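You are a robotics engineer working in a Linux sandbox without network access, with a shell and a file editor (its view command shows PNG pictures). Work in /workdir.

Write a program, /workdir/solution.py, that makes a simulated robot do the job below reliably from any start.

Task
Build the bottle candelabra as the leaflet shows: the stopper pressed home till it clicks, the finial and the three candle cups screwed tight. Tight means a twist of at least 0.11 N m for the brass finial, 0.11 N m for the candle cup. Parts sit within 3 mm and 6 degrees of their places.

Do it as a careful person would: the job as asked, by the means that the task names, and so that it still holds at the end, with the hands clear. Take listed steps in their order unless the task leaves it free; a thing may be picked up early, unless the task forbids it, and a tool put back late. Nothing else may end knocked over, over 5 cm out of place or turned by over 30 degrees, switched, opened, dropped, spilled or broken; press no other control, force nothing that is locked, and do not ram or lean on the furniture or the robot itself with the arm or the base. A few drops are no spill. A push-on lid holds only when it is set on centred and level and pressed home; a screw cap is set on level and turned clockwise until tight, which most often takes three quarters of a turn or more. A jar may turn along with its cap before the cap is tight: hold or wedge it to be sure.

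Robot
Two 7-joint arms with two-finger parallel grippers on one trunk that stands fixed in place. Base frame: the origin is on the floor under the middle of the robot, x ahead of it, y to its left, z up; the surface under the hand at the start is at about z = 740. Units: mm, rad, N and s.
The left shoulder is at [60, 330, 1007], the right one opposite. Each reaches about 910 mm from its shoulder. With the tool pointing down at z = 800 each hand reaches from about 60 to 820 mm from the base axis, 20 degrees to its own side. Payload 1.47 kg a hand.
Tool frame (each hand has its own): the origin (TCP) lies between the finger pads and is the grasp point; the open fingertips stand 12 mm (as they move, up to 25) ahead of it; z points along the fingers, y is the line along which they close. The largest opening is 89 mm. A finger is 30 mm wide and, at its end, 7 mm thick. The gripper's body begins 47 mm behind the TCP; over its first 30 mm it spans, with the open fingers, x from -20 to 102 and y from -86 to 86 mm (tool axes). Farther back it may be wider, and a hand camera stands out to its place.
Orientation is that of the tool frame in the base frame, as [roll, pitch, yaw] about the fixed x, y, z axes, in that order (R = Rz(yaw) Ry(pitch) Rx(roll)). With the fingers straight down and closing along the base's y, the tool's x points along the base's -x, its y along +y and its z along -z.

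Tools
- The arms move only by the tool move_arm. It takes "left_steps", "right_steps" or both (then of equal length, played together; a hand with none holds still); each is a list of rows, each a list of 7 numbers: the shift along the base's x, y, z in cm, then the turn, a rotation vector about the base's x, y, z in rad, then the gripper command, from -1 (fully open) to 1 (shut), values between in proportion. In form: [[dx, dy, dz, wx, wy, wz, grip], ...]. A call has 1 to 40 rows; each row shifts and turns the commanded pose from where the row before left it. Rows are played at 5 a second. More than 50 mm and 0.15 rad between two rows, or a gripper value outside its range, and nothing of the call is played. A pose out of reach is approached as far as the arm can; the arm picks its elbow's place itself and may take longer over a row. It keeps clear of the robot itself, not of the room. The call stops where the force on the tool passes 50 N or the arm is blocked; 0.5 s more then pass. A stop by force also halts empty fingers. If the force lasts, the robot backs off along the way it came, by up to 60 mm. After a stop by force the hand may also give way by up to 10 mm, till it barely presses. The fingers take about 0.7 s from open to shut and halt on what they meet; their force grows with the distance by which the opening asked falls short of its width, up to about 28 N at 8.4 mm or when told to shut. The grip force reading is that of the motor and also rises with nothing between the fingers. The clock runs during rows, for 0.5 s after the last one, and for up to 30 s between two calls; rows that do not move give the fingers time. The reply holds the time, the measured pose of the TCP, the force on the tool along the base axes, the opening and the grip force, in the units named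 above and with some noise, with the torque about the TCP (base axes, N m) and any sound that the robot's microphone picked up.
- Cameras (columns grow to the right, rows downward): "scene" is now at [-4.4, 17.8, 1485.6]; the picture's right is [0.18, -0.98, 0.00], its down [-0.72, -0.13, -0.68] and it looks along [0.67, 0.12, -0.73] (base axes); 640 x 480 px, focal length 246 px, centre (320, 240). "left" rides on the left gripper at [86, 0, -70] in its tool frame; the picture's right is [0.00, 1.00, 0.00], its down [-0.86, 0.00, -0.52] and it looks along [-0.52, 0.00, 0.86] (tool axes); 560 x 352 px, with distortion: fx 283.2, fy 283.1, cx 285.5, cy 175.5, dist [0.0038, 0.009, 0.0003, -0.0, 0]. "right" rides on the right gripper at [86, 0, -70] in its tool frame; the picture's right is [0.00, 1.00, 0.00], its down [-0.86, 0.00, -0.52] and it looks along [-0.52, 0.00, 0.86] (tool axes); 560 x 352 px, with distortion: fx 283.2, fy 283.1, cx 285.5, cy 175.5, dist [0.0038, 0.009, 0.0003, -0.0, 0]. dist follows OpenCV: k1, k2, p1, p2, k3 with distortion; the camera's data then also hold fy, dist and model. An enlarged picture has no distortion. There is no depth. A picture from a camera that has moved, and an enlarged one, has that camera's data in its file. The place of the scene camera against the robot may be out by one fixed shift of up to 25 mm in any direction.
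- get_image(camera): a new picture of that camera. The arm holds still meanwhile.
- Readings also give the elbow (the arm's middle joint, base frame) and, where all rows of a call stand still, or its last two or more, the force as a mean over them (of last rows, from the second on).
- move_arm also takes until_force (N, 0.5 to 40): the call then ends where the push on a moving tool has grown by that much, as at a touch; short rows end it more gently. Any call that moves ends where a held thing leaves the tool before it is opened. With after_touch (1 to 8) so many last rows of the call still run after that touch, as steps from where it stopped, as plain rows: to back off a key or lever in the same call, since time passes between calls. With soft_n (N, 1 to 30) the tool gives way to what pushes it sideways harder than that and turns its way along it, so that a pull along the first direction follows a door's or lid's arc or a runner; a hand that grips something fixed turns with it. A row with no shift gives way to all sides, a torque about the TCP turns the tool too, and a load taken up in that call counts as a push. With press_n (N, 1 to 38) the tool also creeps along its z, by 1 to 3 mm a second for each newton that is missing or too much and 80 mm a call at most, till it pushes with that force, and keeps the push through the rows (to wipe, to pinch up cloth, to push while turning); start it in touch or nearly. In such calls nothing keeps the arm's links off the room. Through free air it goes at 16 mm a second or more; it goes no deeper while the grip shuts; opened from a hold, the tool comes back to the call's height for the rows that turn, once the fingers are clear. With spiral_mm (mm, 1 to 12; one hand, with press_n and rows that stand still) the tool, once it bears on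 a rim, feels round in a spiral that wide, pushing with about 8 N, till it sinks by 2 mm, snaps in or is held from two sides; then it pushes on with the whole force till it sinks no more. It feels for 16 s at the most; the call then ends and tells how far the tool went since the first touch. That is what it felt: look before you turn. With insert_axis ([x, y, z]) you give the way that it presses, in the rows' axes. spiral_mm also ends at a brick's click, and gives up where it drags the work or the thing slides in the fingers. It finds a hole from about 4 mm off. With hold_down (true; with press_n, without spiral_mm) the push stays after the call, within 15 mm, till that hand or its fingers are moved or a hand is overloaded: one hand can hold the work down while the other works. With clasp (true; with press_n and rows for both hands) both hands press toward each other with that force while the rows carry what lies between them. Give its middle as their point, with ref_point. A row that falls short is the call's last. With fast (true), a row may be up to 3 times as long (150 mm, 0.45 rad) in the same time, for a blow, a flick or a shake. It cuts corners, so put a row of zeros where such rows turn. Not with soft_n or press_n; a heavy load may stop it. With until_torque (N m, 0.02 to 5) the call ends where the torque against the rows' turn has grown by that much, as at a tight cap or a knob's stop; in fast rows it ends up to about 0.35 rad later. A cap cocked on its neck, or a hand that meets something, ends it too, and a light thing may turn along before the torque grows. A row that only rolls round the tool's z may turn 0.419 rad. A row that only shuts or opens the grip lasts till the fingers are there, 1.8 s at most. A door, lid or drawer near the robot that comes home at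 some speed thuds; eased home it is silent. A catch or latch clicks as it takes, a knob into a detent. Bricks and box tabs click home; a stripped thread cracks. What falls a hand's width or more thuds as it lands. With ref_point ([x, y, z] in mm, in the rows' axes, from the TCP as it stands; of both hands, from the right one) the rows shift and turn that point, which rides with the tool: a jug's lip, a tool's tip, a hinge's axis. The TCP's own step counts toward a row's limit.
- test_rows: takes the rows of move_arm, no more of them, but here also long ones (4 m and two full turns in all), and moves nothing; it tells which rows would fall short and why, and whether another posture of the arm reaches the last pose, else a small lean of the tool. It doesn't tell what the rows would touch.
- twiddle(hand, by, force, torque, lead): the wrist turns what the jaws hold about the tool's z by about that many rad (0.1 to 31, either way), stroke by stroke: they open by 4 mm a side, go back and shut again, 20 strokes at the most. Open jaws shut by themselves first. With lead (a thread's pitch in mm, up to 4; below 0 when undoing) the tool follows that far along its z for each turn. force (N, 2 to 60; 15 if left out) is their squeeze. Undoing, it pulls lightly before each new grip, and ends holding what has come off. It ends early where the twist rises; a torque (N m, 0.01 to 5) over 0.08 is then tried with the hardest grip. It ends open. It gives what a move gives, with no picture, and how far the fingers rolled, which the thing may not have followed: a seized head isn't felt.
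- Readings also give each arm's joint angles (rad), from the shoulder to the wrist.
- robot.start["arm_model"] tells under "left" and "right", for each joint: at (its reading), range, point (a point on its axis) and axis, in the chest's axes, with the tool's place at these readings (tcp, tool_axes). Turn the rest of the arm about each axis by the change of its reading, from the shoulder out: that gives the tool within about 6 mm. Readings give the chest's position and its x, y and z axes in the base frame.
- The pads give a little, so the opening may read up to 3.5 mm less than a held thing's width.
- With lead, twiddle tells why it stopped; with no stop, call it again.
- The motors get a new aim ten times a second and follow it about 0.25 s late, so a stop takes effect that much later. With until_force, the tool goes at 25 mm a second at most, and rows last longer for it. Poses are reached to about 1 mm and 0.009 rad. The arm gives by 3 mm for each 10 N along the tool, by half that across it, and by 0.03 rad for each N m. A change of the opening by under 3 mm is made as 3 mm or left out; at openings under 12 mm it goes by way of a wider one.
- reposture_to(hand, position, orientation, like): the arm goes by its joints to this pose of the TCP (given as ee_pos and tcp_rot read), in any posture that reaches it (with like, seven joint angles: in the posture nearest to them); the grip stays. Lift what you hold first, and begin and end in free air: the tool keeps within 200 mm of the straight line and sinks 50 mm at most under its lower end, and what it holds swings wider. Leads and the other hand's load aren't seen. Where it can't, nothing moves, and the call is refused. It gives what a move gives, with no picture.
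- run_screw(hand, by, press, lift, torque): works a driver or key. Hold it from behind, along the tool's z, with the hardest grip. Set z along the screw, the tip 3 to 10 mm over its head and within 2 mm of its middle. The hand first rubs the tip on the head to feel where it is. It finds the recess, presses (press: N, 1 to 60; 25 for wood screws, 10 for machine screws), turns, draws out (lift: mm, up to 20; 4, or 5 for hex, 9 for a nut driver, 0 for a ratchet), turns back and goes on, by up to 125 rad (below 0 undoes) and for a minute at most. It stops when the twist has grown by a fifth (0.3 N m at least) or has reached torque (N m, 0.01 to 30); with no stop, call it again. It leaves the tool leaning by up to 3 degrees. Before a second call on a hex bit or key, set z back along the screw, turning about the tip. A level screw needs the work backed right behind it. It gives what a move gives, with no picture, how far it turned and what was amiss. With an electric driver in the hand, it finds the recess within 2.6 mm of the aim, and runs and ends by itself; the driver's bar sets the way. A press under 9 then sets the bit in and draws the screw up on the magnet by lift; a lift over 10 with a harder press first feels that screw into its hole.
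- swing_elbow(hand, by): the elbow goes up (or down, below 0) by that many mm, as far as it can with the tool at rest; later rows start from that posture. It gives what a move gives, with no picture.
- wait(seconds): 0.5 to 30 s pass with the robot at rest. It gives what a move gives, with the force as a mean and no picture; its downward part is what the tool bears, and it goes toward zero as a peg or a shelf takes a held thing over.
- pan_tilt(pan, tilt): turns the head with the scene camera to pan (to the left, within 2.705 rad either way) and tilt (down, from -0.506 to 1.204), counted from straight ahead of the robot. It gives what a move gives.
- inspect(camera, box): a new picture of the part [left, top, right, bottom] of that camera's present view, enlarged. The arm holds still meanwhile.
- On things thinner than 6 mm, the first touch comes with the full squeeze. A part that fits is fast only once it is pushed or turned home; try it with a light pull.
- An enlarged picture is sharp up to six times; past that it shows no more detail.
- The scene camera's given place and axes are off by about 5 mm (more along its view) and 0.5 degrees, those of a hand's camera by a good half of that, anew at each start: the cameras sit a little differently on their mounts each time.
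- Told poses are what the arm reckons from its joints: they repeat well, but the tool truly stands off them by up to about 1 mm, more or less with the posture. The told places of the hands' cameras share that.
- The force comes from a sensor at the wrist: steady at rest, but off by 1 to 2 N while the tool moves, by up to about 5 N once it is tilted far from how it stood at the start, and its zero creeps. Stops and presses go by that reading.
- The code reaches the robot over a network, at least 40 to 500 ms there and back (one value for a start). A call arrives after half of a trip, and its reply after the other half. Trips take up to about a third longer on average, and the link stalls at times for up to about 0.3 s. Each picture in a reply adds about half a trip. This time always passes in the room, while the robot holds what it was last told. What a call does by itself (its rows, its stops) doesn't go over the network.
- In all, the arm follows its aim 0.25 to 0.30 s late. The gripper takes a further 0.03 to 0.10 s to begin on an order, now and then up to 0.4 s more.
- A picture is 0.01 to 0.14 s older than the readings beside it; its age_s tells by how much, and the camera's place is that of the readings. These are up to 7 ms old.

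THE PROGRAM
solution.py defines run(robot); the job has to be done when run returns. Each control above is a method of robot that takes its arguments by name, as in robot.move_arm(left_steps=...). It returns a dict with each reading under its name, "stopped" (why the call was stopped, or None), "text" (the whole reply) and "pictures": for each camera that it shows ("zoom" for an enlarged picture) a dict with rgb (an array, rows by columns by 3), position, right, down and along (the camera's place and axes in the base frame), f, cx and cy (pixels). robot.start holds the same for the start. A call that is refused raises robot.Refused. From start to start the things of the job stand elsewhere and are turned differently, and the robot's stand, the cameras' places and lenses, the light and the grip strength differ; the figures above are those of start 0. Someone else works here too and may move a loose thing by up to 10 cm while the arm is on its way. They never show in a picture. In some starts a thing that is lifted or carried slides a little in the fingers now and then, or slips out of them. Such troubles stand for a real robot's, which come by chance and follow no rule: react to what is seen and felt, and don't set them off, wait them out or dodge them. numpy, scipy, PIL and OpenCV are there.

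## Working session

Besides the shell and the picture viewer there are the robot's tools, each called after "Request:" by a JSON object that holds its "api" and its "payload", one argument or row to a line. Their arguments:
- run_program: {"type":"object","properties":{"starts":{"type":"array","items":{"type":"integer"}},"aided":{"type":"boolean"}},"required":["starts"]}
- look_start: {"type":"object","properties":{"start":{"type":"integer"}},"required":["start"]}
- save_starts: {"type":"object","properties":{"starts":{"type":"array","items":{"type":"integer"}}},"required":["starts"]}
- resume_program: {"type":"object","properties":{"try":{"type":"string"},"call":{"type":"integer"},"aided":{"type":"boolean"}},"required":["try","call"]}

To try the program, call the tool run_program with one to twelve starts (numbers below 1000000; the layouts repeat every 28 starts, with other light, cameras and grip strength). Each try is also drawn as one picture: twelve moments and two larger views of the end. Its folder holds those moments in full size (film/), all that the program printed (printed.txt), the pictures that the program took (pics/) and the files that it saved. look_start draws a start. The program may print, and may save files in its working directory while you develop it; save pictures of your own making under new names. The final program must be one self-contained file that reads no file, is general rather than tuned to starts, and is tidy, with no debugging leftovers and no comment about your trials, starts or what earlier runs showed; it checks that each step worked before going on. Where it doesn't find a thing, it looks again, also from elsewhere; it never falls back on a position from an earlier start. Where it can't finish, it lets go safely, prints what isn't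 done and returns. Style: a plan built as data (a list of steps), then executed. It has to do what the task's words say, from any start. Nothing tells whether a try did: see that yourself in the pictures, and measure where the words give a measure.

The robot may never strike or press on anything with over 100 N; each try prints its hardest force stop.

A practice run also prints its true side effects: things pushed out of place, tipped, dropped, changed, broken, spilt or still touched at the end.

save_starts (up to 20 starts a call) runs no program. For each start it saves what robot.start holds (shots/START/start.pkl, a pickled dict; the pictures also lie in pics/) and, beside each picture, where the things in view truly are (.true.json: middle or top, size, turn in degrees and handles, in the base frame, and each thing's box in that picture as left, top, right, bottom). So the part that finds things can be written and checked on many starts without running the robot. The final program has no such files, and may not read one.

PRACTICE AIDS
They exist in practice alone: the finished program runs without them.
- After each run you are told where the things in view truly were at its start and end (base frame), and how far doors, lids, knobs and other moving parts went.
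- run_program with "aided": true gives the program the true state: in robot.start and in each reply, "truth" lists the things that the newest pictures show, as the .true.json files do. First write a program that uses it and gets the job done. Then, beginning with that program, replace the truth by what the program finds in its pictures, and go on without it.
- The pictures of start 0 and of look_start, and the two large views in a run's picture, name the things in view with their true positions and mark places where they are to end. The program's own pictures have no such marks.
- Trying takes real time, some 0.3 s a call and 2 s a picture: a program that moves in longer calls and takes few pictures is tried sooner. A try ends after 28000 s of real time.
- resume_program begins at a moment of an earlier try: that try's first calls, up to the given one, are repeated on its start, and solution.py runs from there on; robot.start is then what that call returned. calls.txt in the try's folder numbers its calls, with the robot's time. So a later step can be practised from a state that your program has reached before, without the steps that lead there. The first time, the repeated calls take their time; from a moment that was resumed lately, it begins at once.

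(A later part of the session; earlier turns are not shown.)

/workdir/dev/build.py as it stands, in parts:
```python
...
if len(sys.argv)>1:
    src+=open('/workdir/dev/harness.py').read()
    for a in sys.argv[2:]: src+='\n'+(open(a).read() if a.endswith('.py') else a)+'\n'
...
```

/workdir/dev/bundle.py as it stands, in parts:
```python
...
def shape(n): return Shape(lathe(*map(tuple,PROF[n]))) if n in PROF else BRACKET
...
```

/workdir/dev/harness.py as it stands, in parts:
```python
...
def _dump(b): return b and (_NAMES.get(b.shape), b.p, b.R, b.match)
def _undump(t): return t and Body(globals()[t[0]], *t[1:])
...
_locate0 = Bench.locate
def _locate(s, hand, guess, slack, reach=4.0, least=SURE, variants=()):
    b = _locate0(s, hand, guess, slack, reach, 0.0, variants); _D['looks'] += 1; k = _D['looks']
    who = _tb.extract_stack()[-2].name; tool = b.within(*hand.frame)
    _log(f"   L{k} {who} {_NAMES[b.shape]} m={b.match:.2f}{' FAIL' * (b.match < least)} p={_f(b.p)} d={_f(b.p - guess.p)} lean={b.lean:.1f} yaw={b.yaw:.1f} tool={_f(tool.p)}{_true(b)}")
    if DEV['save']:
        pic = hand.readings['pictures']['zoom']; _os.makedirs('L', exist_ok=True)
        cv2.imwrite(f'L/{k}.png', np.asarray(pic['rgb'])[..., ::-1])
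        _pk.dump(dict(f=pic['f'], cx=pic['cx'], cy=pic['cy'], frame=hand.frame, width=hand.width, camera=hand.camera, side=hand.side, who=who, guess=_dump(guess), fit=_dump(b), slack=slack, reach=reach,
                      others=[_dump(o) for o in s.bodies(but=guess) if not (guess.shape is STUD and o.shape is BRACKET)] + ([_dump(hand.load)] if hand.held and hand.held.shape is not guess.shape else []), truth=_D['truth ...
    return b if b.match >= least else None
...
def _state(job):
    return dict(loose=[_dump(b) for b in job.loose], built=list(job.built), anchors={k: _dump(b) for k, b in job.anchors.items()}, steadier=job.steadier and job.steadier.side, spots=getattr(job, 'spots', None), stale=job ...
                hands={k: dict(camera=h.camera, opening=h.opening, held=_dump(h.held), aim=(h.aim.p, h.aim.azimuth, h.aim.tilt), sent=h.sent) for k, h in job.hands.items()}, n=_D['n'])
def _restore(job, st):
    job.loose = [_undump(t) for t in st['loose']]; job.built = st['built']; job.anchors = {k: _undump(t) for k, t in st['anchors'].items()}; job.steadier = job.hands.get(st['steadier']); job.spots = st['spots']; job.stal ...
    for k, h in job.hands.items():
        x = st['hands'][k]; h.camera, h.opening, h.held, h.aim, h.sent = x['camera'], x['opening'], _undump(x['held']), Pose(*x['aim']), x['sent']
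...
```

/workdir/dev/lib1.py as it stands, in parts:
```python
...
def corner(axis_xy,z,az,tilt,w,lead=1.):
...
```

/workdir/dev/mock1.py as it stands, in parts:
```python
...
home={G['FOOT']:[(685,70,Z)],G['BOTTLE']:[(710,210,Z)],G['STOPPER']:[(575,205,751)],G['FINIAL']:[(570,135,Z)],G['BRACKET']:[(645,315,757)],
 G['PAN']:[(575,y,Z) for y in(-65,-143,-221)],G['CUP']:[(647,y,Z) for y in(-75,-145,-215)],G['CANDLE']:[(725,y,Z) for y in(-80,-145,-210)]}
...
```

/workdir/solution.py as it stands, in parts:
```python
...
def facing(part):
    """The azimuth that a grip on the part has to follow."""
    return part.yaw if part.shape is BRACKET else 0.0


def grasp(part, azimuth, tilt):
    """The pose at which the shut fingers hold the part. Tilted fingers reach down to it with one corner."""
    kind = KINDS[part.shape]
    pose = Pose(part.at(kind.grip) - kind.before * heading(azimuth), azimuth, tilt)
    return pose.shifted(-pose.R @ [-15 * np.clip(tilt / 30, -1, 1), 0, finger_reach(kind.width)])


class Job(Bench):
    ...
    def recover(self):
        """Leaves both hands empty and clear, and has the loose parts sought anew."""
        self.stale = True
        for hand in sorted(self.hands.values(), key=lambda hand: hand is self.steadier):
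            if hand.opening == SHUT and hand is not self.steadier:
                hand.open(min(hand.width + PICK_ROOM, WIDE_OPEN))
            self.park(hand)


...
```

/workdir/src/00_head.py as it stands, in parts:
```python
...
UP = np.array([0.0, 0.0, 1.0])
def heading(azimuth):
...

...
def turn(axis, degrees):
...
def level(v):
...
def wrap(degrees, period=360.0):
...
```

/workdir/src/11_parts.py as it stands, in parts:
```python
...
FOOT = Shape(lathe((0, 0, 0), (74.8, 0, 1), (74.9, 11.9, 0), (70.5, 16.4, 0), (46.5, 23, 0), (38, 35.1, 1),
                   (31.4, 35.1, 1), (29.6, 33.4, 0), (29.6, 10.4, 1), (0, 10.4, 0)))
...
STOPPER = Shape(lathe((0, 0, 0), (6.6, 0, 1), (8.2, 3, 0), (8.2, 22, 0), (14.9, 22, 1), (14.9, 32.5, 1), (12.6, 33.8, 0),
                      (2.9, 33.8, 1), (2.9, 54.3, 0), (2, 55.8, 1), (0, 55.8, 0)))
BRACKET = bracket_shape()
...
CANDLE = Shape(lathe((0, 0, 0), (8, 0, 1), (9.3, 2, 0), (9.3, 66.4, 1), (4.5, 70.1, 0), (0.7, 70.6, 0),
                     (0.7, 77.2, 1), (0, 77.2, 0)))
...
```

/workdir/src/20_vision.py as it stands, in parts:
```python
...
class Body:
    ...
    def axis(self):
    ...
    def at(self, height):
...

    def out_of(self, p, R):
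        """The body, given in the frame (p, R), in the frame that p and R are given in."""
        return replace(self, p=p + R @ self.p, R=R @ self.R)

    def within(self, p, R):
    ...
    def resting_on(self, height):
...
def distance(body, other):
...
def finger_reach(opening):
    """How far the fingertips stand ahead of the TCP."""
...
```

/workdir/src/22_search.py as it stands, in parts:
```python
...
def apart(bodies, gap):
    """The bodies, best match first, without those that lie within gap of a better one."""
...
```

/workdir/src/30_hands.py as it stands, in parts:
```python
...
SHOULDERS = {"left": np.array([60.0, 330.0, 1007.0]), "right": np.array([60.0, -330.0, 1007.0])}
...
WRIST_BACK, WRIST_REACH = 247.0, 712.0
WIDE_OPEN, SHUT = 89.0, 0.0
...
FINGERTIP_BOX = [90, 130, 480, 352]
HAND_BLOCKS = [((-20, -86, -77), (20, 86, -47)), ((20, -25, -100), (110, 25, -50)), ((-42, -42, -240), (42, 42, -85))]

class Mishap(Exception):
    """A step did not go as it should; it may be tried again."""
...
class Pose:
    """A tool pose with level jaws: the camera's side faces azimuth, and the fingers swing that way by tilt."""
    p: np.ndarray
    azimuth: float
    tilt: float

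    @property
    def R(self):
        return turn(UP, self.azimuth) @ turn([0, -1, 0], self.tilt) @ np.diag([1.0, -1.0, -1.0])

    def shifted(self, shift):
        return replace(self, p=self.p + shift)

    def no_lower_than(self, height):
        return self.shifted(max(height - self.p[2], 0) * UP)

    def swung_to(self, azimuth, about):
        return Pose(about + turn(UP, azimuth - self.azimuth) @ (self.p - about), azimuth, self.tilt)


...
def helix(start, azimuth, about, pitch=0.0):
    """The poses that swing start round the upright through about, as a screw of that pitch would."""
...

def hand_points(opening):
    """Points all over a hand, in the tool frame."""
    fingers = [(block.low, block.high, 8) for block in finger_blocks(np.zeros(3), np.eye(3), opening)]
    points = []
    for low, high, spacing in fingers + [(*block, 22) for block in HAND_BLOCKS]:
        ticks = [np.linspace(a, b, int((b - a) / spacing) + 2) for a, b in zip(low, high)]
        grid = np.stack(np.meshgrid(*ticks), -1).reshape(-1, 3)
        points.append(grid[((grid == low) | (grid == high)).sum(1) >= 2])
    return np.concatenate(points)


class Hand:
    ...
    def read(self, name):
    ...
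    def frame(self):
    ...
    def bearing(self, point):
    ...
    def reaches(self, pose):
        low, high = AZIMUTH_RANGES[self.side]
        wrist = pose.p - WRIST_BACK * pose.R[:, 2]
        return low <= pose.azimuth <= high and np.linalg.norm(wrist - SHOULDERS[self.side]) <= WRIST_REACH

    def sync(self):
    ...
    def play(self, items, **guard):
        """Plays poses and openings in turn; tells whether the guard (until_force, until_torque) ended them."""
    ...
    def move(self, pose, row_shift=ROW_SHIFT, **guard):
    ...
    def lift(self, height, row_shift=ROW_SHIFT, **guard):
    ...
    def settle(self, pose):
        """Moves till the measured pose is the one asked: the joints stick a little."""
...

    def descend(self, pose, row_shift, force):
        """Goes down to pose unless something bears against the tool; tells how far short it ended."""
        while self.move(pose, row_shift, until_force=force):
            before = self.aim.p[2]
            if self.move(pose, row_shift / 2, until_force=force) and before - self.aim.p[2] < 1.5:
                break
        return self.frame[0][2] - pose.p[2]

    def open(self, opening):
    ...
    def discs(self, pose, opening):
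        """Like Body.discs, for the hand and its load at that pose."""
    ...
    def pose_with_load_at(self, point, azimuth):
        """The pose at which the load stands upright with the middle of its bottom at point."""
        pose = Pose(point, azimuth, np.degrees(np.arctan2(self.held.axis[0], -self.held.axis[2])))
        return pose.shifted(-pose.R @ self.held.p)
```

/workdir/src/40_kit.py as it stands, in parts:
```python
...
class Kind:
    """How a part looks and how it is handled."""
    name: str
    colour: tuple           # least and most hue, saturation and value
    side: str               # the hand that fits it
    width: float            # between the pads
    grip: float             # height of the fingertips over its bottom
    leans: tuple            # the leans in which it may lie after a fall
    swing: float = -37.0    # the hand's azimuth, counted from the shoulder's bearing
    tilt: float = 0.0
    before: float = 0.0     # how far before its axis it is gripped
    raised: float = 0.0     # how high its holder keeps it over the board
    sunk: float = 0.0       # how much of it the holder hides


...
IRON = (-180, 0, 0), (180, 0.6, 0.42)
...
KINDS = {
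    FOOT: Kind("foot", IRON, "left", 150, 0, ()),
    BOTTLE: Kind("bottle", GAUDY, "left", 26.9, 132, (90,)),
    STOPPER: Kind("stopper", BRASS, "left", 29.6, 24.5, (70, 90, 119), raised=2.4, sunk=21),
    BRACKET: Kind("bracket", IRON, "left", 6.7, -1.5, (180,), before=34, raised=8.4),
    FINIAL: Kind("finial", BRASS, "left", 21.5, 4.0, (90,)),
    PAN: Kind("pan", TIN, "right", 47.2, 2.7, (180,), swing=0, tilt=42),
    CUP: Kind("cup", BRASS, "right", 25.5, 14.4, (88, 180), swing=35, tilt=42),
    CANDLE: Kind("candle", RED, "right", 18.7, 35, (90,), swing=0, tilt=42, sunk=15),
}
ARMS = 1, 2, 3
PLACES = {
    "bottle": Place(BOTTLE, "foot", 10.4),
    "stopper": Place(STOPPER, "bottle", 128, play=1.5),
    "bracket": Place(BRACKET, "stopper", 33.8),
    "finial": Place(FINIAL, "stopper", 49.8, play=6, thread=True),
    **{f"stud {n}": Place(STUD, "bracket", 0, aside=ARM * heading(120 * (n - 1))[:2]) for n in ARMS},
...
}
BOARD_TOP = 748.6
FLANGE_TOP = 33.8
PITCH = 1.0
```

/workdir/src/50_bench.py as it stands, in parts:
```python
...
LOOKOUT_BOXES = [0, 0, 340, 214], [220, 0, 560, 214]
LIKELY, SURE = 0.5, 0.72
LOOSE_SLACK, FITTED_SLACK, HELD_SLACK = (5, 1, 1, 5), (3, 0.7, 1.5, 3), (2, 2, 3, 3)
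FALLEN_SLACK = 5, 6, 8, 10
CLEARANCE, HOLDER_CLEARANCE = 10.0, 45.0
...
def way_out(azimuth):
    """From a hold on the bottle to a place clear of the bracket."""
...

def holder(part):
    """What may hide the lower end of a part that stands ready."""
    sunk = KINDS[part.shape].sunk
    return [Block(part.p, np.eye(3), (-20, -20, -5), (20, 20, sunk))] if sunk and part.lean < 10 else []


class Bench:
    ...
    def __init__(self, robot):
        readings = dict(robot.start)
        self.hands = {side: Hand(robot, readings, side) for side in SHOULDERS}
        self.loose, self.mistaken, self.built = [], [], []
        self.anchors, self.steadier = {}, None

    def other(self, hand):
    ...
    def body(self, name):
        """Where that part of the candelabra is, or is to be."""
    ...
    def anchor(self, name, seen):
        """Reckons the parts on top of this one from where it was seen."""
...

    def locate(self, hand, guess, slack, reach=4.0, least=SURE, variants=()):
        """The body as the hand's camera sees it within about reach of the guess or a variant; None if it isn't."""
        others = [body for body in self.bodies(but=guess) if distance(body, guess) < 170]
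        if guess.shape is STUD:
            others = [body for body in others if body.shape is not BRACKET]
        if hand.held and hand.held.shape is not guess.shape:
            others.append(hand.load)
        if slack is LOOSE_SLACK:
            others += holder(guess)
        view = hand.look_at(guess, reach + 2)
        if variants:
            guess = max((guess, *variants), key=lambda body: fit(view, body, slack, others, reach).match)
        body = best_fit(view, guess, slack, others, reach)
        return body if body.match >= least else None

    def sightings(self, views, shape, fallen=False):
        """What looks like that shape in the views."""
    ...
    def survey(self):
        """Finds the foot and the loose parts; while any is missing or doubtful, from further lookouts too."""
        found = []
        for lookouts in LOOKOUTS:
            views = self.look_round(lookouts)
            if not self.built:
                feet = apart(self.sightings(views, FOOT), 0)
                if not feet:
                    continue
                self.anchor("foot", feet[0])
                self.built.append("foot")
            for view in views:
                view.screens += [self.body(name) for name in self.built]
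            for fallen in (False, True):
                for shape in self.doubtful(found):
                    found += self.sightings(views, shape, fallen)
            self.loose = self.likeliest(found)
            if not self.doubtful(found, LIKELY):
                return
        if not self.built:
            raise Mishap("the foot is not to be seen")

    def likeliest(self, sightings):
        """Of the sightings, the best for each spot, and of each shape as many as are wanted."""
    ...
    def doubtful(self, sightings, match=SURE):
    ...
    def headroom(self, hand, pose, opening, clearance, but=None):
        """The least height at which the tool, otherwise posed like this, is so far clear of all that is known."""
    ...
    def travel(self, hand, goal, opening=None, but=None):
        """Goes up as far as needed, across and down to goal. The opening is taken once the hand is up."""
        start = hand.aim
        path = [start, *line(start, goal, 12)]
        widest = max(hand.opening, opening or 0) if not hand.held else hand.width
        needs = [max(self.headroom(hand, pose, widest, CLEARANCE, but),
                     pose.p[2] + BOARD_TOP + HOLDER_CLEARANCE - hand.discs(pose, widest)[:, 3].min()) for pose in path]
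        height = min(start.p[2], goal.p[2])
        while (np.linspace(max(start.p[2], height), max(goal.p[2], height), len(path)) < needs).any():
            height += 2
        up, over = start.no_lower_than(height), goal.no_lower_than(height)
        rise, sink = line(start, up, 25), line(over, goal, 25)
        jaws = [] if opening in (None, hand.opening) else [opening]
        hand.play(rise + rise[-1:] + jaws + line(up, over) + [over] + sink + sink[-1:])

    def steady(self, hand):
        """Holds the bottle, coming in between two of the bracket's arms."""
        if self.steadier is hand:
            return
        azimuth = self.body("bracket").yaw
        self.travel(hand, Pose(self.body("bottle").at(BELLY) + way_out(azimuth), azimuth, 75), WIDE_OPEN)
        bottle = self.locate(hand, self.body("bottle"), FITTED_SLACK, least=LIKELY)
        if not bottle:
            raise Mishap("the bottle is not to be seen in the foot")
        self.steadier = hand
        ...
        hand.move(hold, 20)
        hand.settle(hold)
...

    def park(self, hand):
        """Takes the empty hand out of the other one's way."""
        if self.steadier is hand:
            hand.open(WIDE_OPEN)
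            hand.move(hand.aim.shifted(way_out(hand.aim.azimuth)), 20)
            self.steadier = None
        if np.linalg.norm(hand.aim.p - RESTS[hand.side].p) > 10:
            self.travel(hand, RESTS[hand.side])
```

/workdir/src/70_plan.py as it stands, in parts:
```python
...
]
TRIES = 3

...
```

```bash
cd /workdir && cp -r src /tmp/src_024 && python3 - <<'EOF'
def sub(p, *pairs):
    s=open(p).read()
    for a,b in pairs:
        assert s.count(a)==1,(p,a,s.count(a))
        s=s.replace(a,b)
    open(p,'w').write(s)

sub('src/20_vision.py',
('''    @property
    def yaw(self):''','''    @property
    def stands(self):
        return self.lean < 25

    @property
    def lies(self):
        return 25 <= self.lean <= 155

    @property
    def yaw(self):'''),
('''    def out_of(self, p, R):''','''    def flipped(self):
        return self.turned(turn(UP if self.lies else heading(0), 180), self.middle)

    def out_of(self, p, R):'''))

sub('src/30_hands.py',
('''def hand_points(opening):''','''def upright_tilt(held):
    """The tilt at which a body, given in the tool frame, stands upright."""
    return float(np.degrees(np.arctan2(held.axis[0], -held.axis[2])))


def hand_points(opening):'''),
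('''        pose = Pose(point, azimuth, np.degrees(np.arctan2(self.held.axis[0], -self.held.axis[2])))
''','''        pose = Pose(point, azimuth, upright_tilt(self.held))
'''),
('''        return low <= pose.azimuth <= high and np.linalg.norm(wrist - SHOULDERS[self.side]) <= WRIST_REACH
''','''        handy = abs(pose.tilt) < 5 or abs(pose.azimuth - self.bearing(pose.p)) <= 100
        return handy and low <= pose.azimuth <= high and np.linalg.norm(wrist - SHOULDERS[self.side]) <= WRIST_REACH
'''),
('''    def descend(self''','''    def ease(self):
        """Takes back what the tool pushes or pulls with."""
        self.move(replace(self.aim, p=self.frame[0]))

    def descend(self'''),
('((-42, -42, -240), (42, 42, -85))]','((-42, -42, -280), (42, 42, -85))]'))

sub('src/40_kit.py',
('''    leans: tuple            # the leans in which it may lie after a fall
''','''    leans: tuple = ()       # the leans in which it may lie after a fall
    waist: float = 0.0      # like grip, for when it lies
'''),
('FOOT: Kind("foot", IRON, "left", 150, 0, ()),','FOOT: Kind("foot", IRON, "left", 150, 0),'),
('26.9, 132, (90,)),','26.9, 132, (90,), waist=62),'),
('29.6, 24.5, (70, 90, 119), raised','29.6, 24.5, (71, 90), waist=18, raised'),
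('6.7, -1.5, (180,), before','6.7, -1.5, before'),
('21.5, 4.0, (90,)),','21.5, 4.0, (90,), waist=-1),'),
('47.2, 2.7, (180,), swing','47.2, 2.7, (80, 180), waist=-10, swing'),
('25.5, 14.4, (88, 180), swing','25.5, 14.4, (88, 180), waist=8, swing'),
('18.7, 35, (90,), swing','18.7, 35, (90,), waist=25, swing'),
('BOARD_TOP = 748.6','TABLE_TOP, BOARD_TOP = 740.0, 748.6'))

sub('src/50_bench.py',
('LIKELY, SURE = 0.5, 0.72','LIKELY, SEEN, SURE = 0.5, 0.56, 0.72'),
('''def holder(part):''','''def grounded(part):
    """The part set on the table or on the board, unless it clearly rests on something higher."""
    if part.lowest > BOARD_TOP + 4:
        return part
    return part.resting_on(min(TABLE_TOP, BOARD_TOP, key=lambda top: abs(top - part.lowest)))


def holder(part):'''),
('if sunk and part.lean < 10 else []','if sunk and part.stands else []'),
('''        self.loose, self.mistaken, self.built = [], [], []
''','''        self.loose, self.homes, self.mistaken, self.built = [], [], [], []
'''),
('reach=4.0, least=SURE, variants=()):','reach=4.0, variants=()):'),
('''        return body if body.match >= least else None
''','''        return body if body.match >= SEEN else None

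    def look_over(self, hand, guess, slack, reach=5.0, variants=(), swing=0.0):
        """Like locate, from a place over the guess."""
        self.park(self.other(hand))
        azimuth = hand.bearing(guess.p) + swing
        pose = Pose(guess.middle + (65 + guess.shape.radius) * UP - 62 * heading(azimuth), azimuth, 42)
        self.travel(hand, pose.no_lower_than(self.headroom(hand, pose, WIDE_OPEN, 2 * CLEARANCE)), WIDE_OPEN)
        return self.locate(hand, guess, slack, reach, variants)
'''),
('''            if not self.built:
                feet = apart(self.sightings(views, FOOT), 0)
                if not feet:
                    continue
                self.anchor("foot", feet[0])
                self.built.append("foot")
''','''            if "bottle" not in self.built:
                feet = apart(self.sightings(views, FOOT), 0)
                if not feet:
                    continue
                self.anchor("foot", feet[0])
                self.built = ["foot"]
'''),
('''            if not self.doubtful(found, LIKELY):
                return
        if not self.built:
            raise Mishap("the foot is not to be seen")
''','''            if not self.doubtful(found, LIKELY):
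                break
        if not self.built:
            raise Mishap("the foot is not to be seen")
        self.homes, self.stale = self.homes or list(self.loose), False
'''),
('''        self.anchors, self.steadier = {}, None
''','''        self.anchors, self.steadier, self.stale = {}, None, True
'''),
('''        start = hand.aim
        path =''','''        self.release_bottle(hand)
        start = hand.aim
        path ='''),
('self.body("bottle"), FITTED_SLACK, least=LIKELY)','self.body("bottle"), FITTED_SLACK)'),
('''    def park(self, hand):
        """Takes the empty hand out of the other one's way."""
        if self.steadier is hand:
            hand.open(WIDE_OPEN)
            hand.move(hand.aim.shifted(way_out(hand.aim.azimuth)), 20)
            self.steadier = None
''','''    def release_bottle(self, hand):
        if self.steadier is hand:
            hand.open(WIDE_OPEN)
            self.steadier = None
            hand.move(hand.aim.shifted(way_out(hand.aim.azimuth)), 20)

    def park(self, hand):
        """Takes the empty hand out of the other one's way."""
'''))
EOF
cat > src/55_handling.py <<'EOF'


# ---------------------------------------------------------------- picking up and putting down

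STANDOFF = 50.0
PICK_ROOMS = 24.0, 12.0
LEAST_TILT, MOST_TILT = -33.0, 68.0
SWINGS = 0, 30, -30


def facing(part):
    """The azimuth that a grip on the part has to follow."""
    if part.lies:
        return float(np.degrees(np.arctan2(part.axis[1], part.axis[0])))
    return part.yaw if part.shape is BRACKET else 0.0


def girth(part):
    """How wide the part is where it is gripped."""
    return 2 * part.shape.radius if part.lies else KINDS[part.shape].width


def grasp(part, azimuth, tilt):
    """The pose at which the shut fingers hold the part. Tilted fingers reach down to it with one corner."""
    kind, pose = KINDS[part.shape], Pose(part.p, azimuth, tilt)
    lowest = min(part.lowest, BOARD_TOP) + 1.2
    if part.lies:
        waist = part.at(kind.waist)
        corners = np.array([[x, 0, finger_reach(girth(part))] for x in (-15, 15)]) @ pose.R.T
        p = level(waist) + (max(lowest, part.middle[2] - 14) - corners[:, 2].min()) * UP
        along = level(part.axis)
        return replace(pose, p=p - along * ((p + corners - waist) @ part.axis).min() / (along @ along))
    tip = part.at(kind.grip if part.stands else part.shape.height - kind.grip) - kind.before * heading(azimuth)
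    pose = replace(pose, p=tip).no_lower_than(lowest)
    return pose.shifted(-pose.R @ [-15 * np.clip(tilt / 30, -1, 1), 0, finger_reach(kind.width)])


def best_rest(held):
    """The least lean at which a part so held can be put down, and the hand's tilt for that."""
    upright = upright_tilt(held)
    for lean in (0, *KINDS[held.shape].leans):
        for tilt in (wrap(upright - lean), wrap(upright + lean)):
            if LEAST_TILT - 5 <= tilt <= MOST_TILT + 5:
                return lean, float(np.clip(tilt, LEAST_TILT, MOST_TILT))
    return 180, float(np.clip(upright, LEAST_TILT, MOST_TILT))


@dataclass(eq=False)
class Grip:
    """A way to pick a part up; room is how much wider than it the fingers open."""
    hand: Hand
    part: Body
    pose: Pose
    room: float


class Handling(Bench):
    """Gets loose parts into a hand, wherever and however they have come to rest."""

    def __init__(self, robot):
        super().__init__(robot)
        self.setbacks, self.failed_fetches = 0, 0

    @property
    def swing(self):
        """After a setback the hand comes from a little to the side."""
        return SWINGS[self.setbacks % len(SWINGS)]

    def free_grip(self, hand, part, tilt, azimuths=None):
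        """The handiest grip at that tilt that is in reach and clear of the other things, or None."""
        liked = hand.bearing(part.p) + min(KINDS[part.shape].swing, 0) + self.swing
        if azimuths is None:
            azimuths = part.yaw + np.arange(-360, 361, 120) if part.shape is BRACKET else liked + np.arange(-120, 121, 15)
        poses = [grasp(part, azimuth, tilt) for azimuth in sorted(azimuths, key=lambda a: abs(a - liked))]
        poses = [pose for pose in poses if hand.reaches(pose) and hand.reaches(pose.shifted(STANDOFF * UP))]
        for room, clearance in ((PICK_ROOMS[0], 8), (PICK_ROOMS[0], 3), (PICK_ROOMS[1], 2)):
            for pose in poses:
                if self.headroom(hand, pose, girth(part) + room, clearance, None if part.lies else part) <= pose.p[2]:
                    return Grip(hand, part, pose, room)
        return None

    def usual_grip(self, part):
        """The grip with which the part can be fitted, or None."""
        kind = KINDS[part.shape]
        return self.free_grip(self.hands[kind.side], part, kind.tilt) if part.stands else None

    def pick_up(self, grip):
        hand, part, name = grip.hand, grip.part, KINDS[grip.part.shape].name
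        self.park(self.other(hand))
        self.travel(hand, grip.pose.shifted(STANDOFF * UP), girth(part) + grip.room)
        seen = self.locate(hand, part, LOOSE_SLACK, reach=8)
        if not seen:
            self.mistaken.append(part)
            raise Mishap(f"the {name} is not where it was seen")
        pose = grasp(seen, grip.pose.azimuth + wrap(facing(seen) - facing(part)), grip.pose.tilt)
        hand.settle(pose.shifted(STANDOFF * UP))
        if hand.descend(pose, 5, 6) > 3:
            raise Mishap(f"something is in the way to the {name}")
        between = self.locate(hand, seen, LOOSE_SLACK, reach=2.5)
        if not between or distance(between, seen) > 4:
            raise Mishap(f"the {name} is no longer between the fingers")
        hand.play([SHUT])
        if abs(hand.width - girth(part)) > 4:
            raise Mishap(f"the fingers missed the {name}")
        hand.held = between.within(*hand.frame)
        self.loose.remove(part)
        self.mistaken.clear()

    def put_down(self, hand):
        """Sets the held part on a flat spot that another has left: upright if it can, else with its top to the robot."""
        self.park(self.other(hand))
        kind, (lean, tilt) = KINDS[hand.held.shape], best_rest(hand.held)
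        spots = [home.p for home in self.homes if not (KINDS[home.shape].raised or KINDS[home.shape].sunk)]
        options = []
        for spot in spots or [hand.aim.p]:
            for swing in range(-180, 181, 20):
                pose = Pose(spot, hand.bearing(spot) + swing, tilt)
                load = hand.held.out_of(pose.p, pose.R)
                lowest = min(load.lowest, hand.discs(pose, hand.width)[:, 3].min() - 1)
                pose = pose.shifted(level(spot - load.middle) + (BOARD_TOP - lowest) * UP)
                if hand.reaches(pose) and hand.reaches(pose.shifted(STANDOFF * UP)):
                    blocked = max(self.headroom(hand, pose, hand.width + PICK_ROOMS[1], 15) - pose.p[2], 0)
                    awkward = 500 * load.axis @ heading(hand.bearing(spot)) if lean else abs(swing)
                    options.append((blocked, awkward + np.linalg.norm(spot - SHOULDERS[kind.side]), pose))
        if not options:
            raise Mishap(f"there is no room for the {kind.name}")
        pose = min(options, key=lambda option: option[:2])[2]
        self.travel(hand, pose.shifted(25 * UP))
        hand.descend(pose.shifted(-1 * UP), 2, 3.5)
        self.loose.append(hand.load)
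        hand.open(min(hand.width + PICK_ROOMS[1], WIDE_OPEN))

    def fetch(self, part):
        """Brings a part that is fallen or hard to get at to a free spot, and turns it as far upright as it can."""
        sides = [facing(part) + k + np.array([-360, 0, 360]) for k in (0, 180)] if part.lies else [None]
        grips = [self.free_grip(hand, part, tilt, azimuths) for tilt in (0, 42, MOST_TILT, LEAST_TILT)
                 for hand in sorted(self.hands.values(), key=lambda hand: abs(hand.bearing(part.p))) for azimuths in sides]
        grips = sorted(filter(None, grips), key=lambda grip: best_rest(part.within(grip.pose.p, grip.pose.R))[0])
        if not grips:
            raise Mishap(f"the {KINDS[part.shape].name} cannot be got at")
        grip = grips[self.failed_fetches % len(grips)]
        self.failed_fetches += 1
        self.pick_up(grip)
        self.failed_fetches = 0
        grip.hand.lift(STANDOFF, 15)
        load = self.locate(grip.hand, grip.hand.load, HELD_SLACK)
        if load:
            grip.hand.held = load.within(*grip.hand.frame)
        self.put_down(grip.hand)

    def choose(self, shape):
        """The part of that shape that is easiest to get. One that has strayed is first seen from near."""
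        if self.stale:
            self.survey()
        parts = [body for body in self.loose if body.shape is shape]
        if not parts:
            self.mistaken.clear()
            raise Mishap(f"no {KINDS[shape].name} is to be seen")
        part = min(parts, key=lambda body: (not self.usual_grip(body), distance(body, self.body("foot"))))
        if part.stands and any(home.shape is shape and distance(home, part) < 12 for home in self.homes):
            return part
        hand = min(self.hands.values(), key=lambda hand: abs(hand.bearing(part.p)))
        seen = self.look_over(hand, part, FALLEN_SLACK, 8, [part.flipped()], self.swing)
        if not seen:
            self.mistaken.append(part)
            raise Mishap(f"the {KINDS[shape].name} is not where it was seen")
        self.loose[self.loose.index(part)] = seen = grounded(seen)
        return seen

    def take(self, shape):
        """Gets a part of that shape into the hand that fits it; gives that hand."""
        for _ in range(4):
            part = self.choose(shape)
            grip = self.usual_grip(part)
            if grip:
                self.pick_up(grip)
                return grip.hand
            self.fetch(part)
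        raise Mishap(f"the {KINDS[shape].name} does not stand up")

    def recover(self):
        """Leaves both hands empty and clear, and has the loose parts sought anew."""
        for hand in sorted(self.hands.values(), key=lambda hand: hand is self.steadier):
            if hand.held:
                self.put_down(hand)
            elif hand.opening == SHUT and hand is not self.steadier:
                hand.open(min(hand.width + PICK_ROOMS[0], WIDE_OPEN))
            self.park(hand)
        self.stale = True
EOF
cat > src/60_job.py <<'EOF'


# ---------------------------------------------------------------- the job

ASIDE, HOVER = 32.0, 12.0
STROKE_ROOM = 12.0
NUDGES = (0, 0), (0, 0), (1.2, 0), (-1.2, 0), (0, 1.2), (0, -1.2), (2.4, 0), (-2.4, 0)
MOST_PRESS = 38.0
TWIST_GUARD, TWIST_LEAST, TWIST_AIM = 0.12, 0.15, 0.19


class Job(Handling):
    """The steps of the plan. Each checks its own result and raises Mishap if that is wrong."""

    def calibrate(self):
        for hand in self.hands.values():
            hand.calibrate()

    def line_up(self, hand, name, attempt):
        """Sees the held part and its base from beside the base, then sets the one just over the other.

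        Gives the pose at which the part would rest on its base; None if either wasn't seen.
        """
        place = PLACES[name]
        base = self.body(place.on)

        def holding_at(point):
            azimuth = hand.bearing(base.p) + KINDS[place.shape].swing
            if place.shape is BRACKET:
                azimuth -= wrap(hand.load.yaw + azimuth - hand.aim.azimuth, 120)
            return hand.pose_with_load_at(point, azimuth)

        away = heading(holding_at(base.p).azimuth + 180 + SWINGS[attempt % len(SWINGS)])
        self.travel(hand, holding_at(base.at(base.shape.height + HOVER) + ASIDE * away))
        if place.thread:
            self.steady(self.other(hand))
        load = self.locate(hand, hand.load, HELD_SLACK, reach=4 + attempt)
        base = load and self.locate(hand, base, FITTED_SLACK, reach=5 + attempt)
        if not base:
            return None
        hand.held = load.within(*hand.frame)
        if place.on in self.anchors:
            self.anchor(place.on, base)
        mouth = base.at(base.shape.height) + turn(UP, hand.aim.azimuth) @ [*NUDGES[attempt], 0]
        hand.move(holding_at(mouth + HOVER * UP), 20)
        hand.settle(holding_at(mouth + 3.5 * UP))
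        return holding_at(mouth - (base.shape.height - place.seat - place.play) * UP)

    def thread_catches(self, hand, free_push):
        """Bears lightly on the stud, gives the first stroke, and tries the hold with a light pull."""
        for _ in range(6):
            if hand.push - free_push > 1.2:
                break
            hand.lift(-1)
        about = hand.load.p
        hand.play(helix(hand.aim, self.sweep(hand, hand.aim, about)[0], about, PITCH))
        for _ in range(4):
            hand.lift(3, 1.5)
            if free_push - hand.push > 1.8:
                hand.ease()
                return True
        return False

    def note_fitted(self, name, seen):
        """Counts the part as built if it was seen on its place; tells whether it was."""
        self.built = [other for other in self.built if other != name]
        if not seen or seen.lean > 6 or np.linalg.norm(level(seen.middle - self.body(name).middle)) > 6:
            return False
        self.built.append(name)
        if seen.shape is BRACKET:
            self.anchor(name, seen)
        return True

    def sits(self, name, side):
        """Looks with that side's hand whether the part is on its place."""
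        part = self.body(name)
        variants = [part.shifted(PLACES[name].play * UP)]
        if part.shape is BRACKET:
            variants = [part.turned(turn(UP, yaw), part.p) for yaw in range(5, 120, 5)]
        return self.note_fitted(name, self.look_over(self.hands[side], part, FITTED_SLACK, 5, variants, self.swing))

    def set_on(self, name):
        """Sets a part on its base; one with a thread is turned till that has caught."""
        place = PLACES[name]
        kind = KINDS[place.shape]
        if self.setbacks and self.sits(name, kind.side):
            return
        hand = self.take(place.shape)
        for attempt in range(len(NUDGES)):
            pose = self.line_up(hand, name, attempt)
            free_push = hand.push
            if pose and hand.descend(pose, 1.5, 3.5) < 4.5 and (not place.thread or self.thread_catches(hand, free_push)):
                break
        else:
            raise Mishap(f"the {kind.name} does not go onto its place")
        part = hand.load
        hand.open(kind.width + (STROKE_ROOM if place.thread else PICK_ROOMS[0]))
        if not self.note_fitted(name, self.locate(hand, part, HELD_SLACK)):
            raise Mishap(f"the {kind.name} does not sit on its place")

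    def press_home(self, name):
        """Presses on the stopper's flange, with a fingertip on each side of its stud, till it clicks."""
        hand = self.hands[KINDS[STOPPER].side]
        straddle = 13.0
        stopper = self.body(name).shifted(PLACES[name].play * UP)
        azimuth = hand.bearing(stopper.p) + KINDS[STOPPER].swing + self.swing
        self.travel(hand, Pose(stopper.at(FLANGE_TOP + 8 + finger_reach(straddle)), azimuth, 0), 50, but=stopper)
        stopper = self.locate(hand, stopper, FITTED_SLACK)
        if not stopper:
            raise Mishap("the stopper is not to be seen in the bottle")
        touch = Pose(stopper.at(FLANGE_TOP + finger_reach(straddle)), azimuth, 0)
        hand.play([straddle])
        hand.settle(touch.shifted(5 * UP))
        free_push, clicked = hand.push, False
        for _ in range(16):
            hand.lift(-3, 1.5)
            clicked = "snap" in hand.heard or "click" in hand.heard
            if clicked or hand.push - free_push > MOST_PRESS:
                break
        hand.move(touch.shifted(8 * UP), 6)
        if not clicked:
            raise Mishap("the stopper did not click")

    def sweep(self, hand, pose, about):
        """The least and the most azimuth between which a hand so posed can swing round about."""
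        middle = hand.bearing(about)
        span = 55 if pose.tilt > 10 else 180
        reached = [a for a in middle + np.arange(-span, span + 1, 5) if hand.reaches(pose.swung_to(a, about))]
        if len(reached) < 4:
            raise Mishap("the thread is out of reach")
        return reached[0], reached[-1]

    def tighten(self, hand, about, last, opening):
        """Turns on in small steps till the twist is ample, and lets go; gives the twist that the part bore."""
        free_twist = twist = hand.twist(about)
        for azimuth in np.arange(hand.aim.azimuth, last, -4)[1:13]:
            hand.play(helix(hand.aim, azimuth, about, PITCH))
            twist = hand.twist(about)
            if twist - free_twist >= TWIST_AIM:
                break
        hand.open(opening)
        return twist - hand.twist(about)

    def screw_tight(self, name):
        """Turns the part stroke by stroke while the other hand holds the bottle."""
        place = PLACES[name]
        kind = KINDS[place.shape]
        hand, opening = self.hands[kind.side], kind.width + STROKE_ROOM
        part = self.body(name).shifted(place.play * UP)
        if np.linalg.norm(hand.aim.p - part.p) > 60:
            self.travel(hand, grasp(part, hand.bearing(part.p) + kind.swing, kind.tilt), opening + 10)
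        self.steady(self.other(hand))
        part = self.locate(hand, part, HELD_SLACK, variants=[self.body(name)])
        if not part:
            raise Mishap(f"the {kind.name} is not to be seen on its stud")
        hand.settle(grasp(part, hand.aim.azimuth, kind.tilt))
        about, grip = part.at(kind.grip), grasp(part, hand.aim.azimuth, kind.tilt)
        last, first = self.sweep(hand, grip, about)
        turned, twist = 0.0, 0.0
        while turned < 360 * (place.play / PITCH + 2):
            sunk = grip.swung_to(hand.aim.azimuth, about).shifted(-PITCH * turned / 360 * UP)
            hand.play([opening, *helix(sunk, first, about), SHUT])
            if abs(hand.width - kind.width) > 4:
                raise Mishap(f"the fingers missed the {kind.name}")
            if twist < TWIST_GUARD:
                twist = TWIST_GUARD * hand.play(helix(hand.aim, last, about, PITCH), until_torque=TWIST_GUARD)
            else:
                twist = self.tighten(hand, about, last, opening)
            turned += first - hand.aim.azimuth
            if twist >= TWIST_LEAST:
                hand.play(helix(hand.aim, hand.bearing(about) + min(kind.swing, 0), about))
                return
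        raise Mishap(f"the {kind.name} does not get tight")

    def square_bracket(self, side):
        """Turns the bottle till one arm of the bracket points away from the robot; that side's hand watches."""
        holder = self.other(self.hands[side])
        for _ in range(4):
            if not self.sits("bracket", side):
                self.built.append("bracket")
                raise Mishap("the bracket is not to be seen on the bottle")
            bracket = self.body("bracket")
            if abs(bracket.yaw) < 1.5:
                return
            self.steady(holder)
            holder.play(helix(holder.aim, holder.aim.azimuth - bracket.yaw, self.body("bottle").p))
            self.anchor("bracket", bracket.turned(turn(UP, -bracket.yaw), bracket.p))
        raise Mishap("the bracket does not turn with the bottle")

    def check(self):
        """A last look at the candles; one that is missing is set in again. Then both hands go clear."""
        for name in (f"candle {n}" for n in ARMS):
            if not self.sits(name, KINDS[CANDLE].side):
                self.set_on(name)
        self.recover()
EOF
sed -i 's/^TRIES = 3/TRIES = 8/' src/70_plan.py
python3 - <<'EOF'
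p='/workdir/dev/harness.py'; s=open(p).read()
s=s.replace('''def _locate(s, hand, guess, slack, reach=4.0, least=SURE, variants=()):
    b = _locate0(s, hand, guess, slack, reach, 0.0, variants);''','''def _locate(s, hand, guess, slack, reach=4.0, variants=()):
    global SEEN
    least = SEEN; SEEN = -1; b = _locate0(s, hand, guess, slack, reach, variants); SEEN = least;''')
s=s.replace("spots=getattr(job, 'spots', None)","homes=[_dump(b) for b in job.homes]").replace("job.spots = st['spots']","job.homes = [_undump(t) for t in st['homes']]")
open(p,'w').write(s)
EOF
python3 dev/build.py dev && timeout 600 python3 dev/mock1.py | tail -30; grep -c . /tmp/mock/log.txt
```

```text
The candelabra is built.
time 1115.6000000000645
447
```

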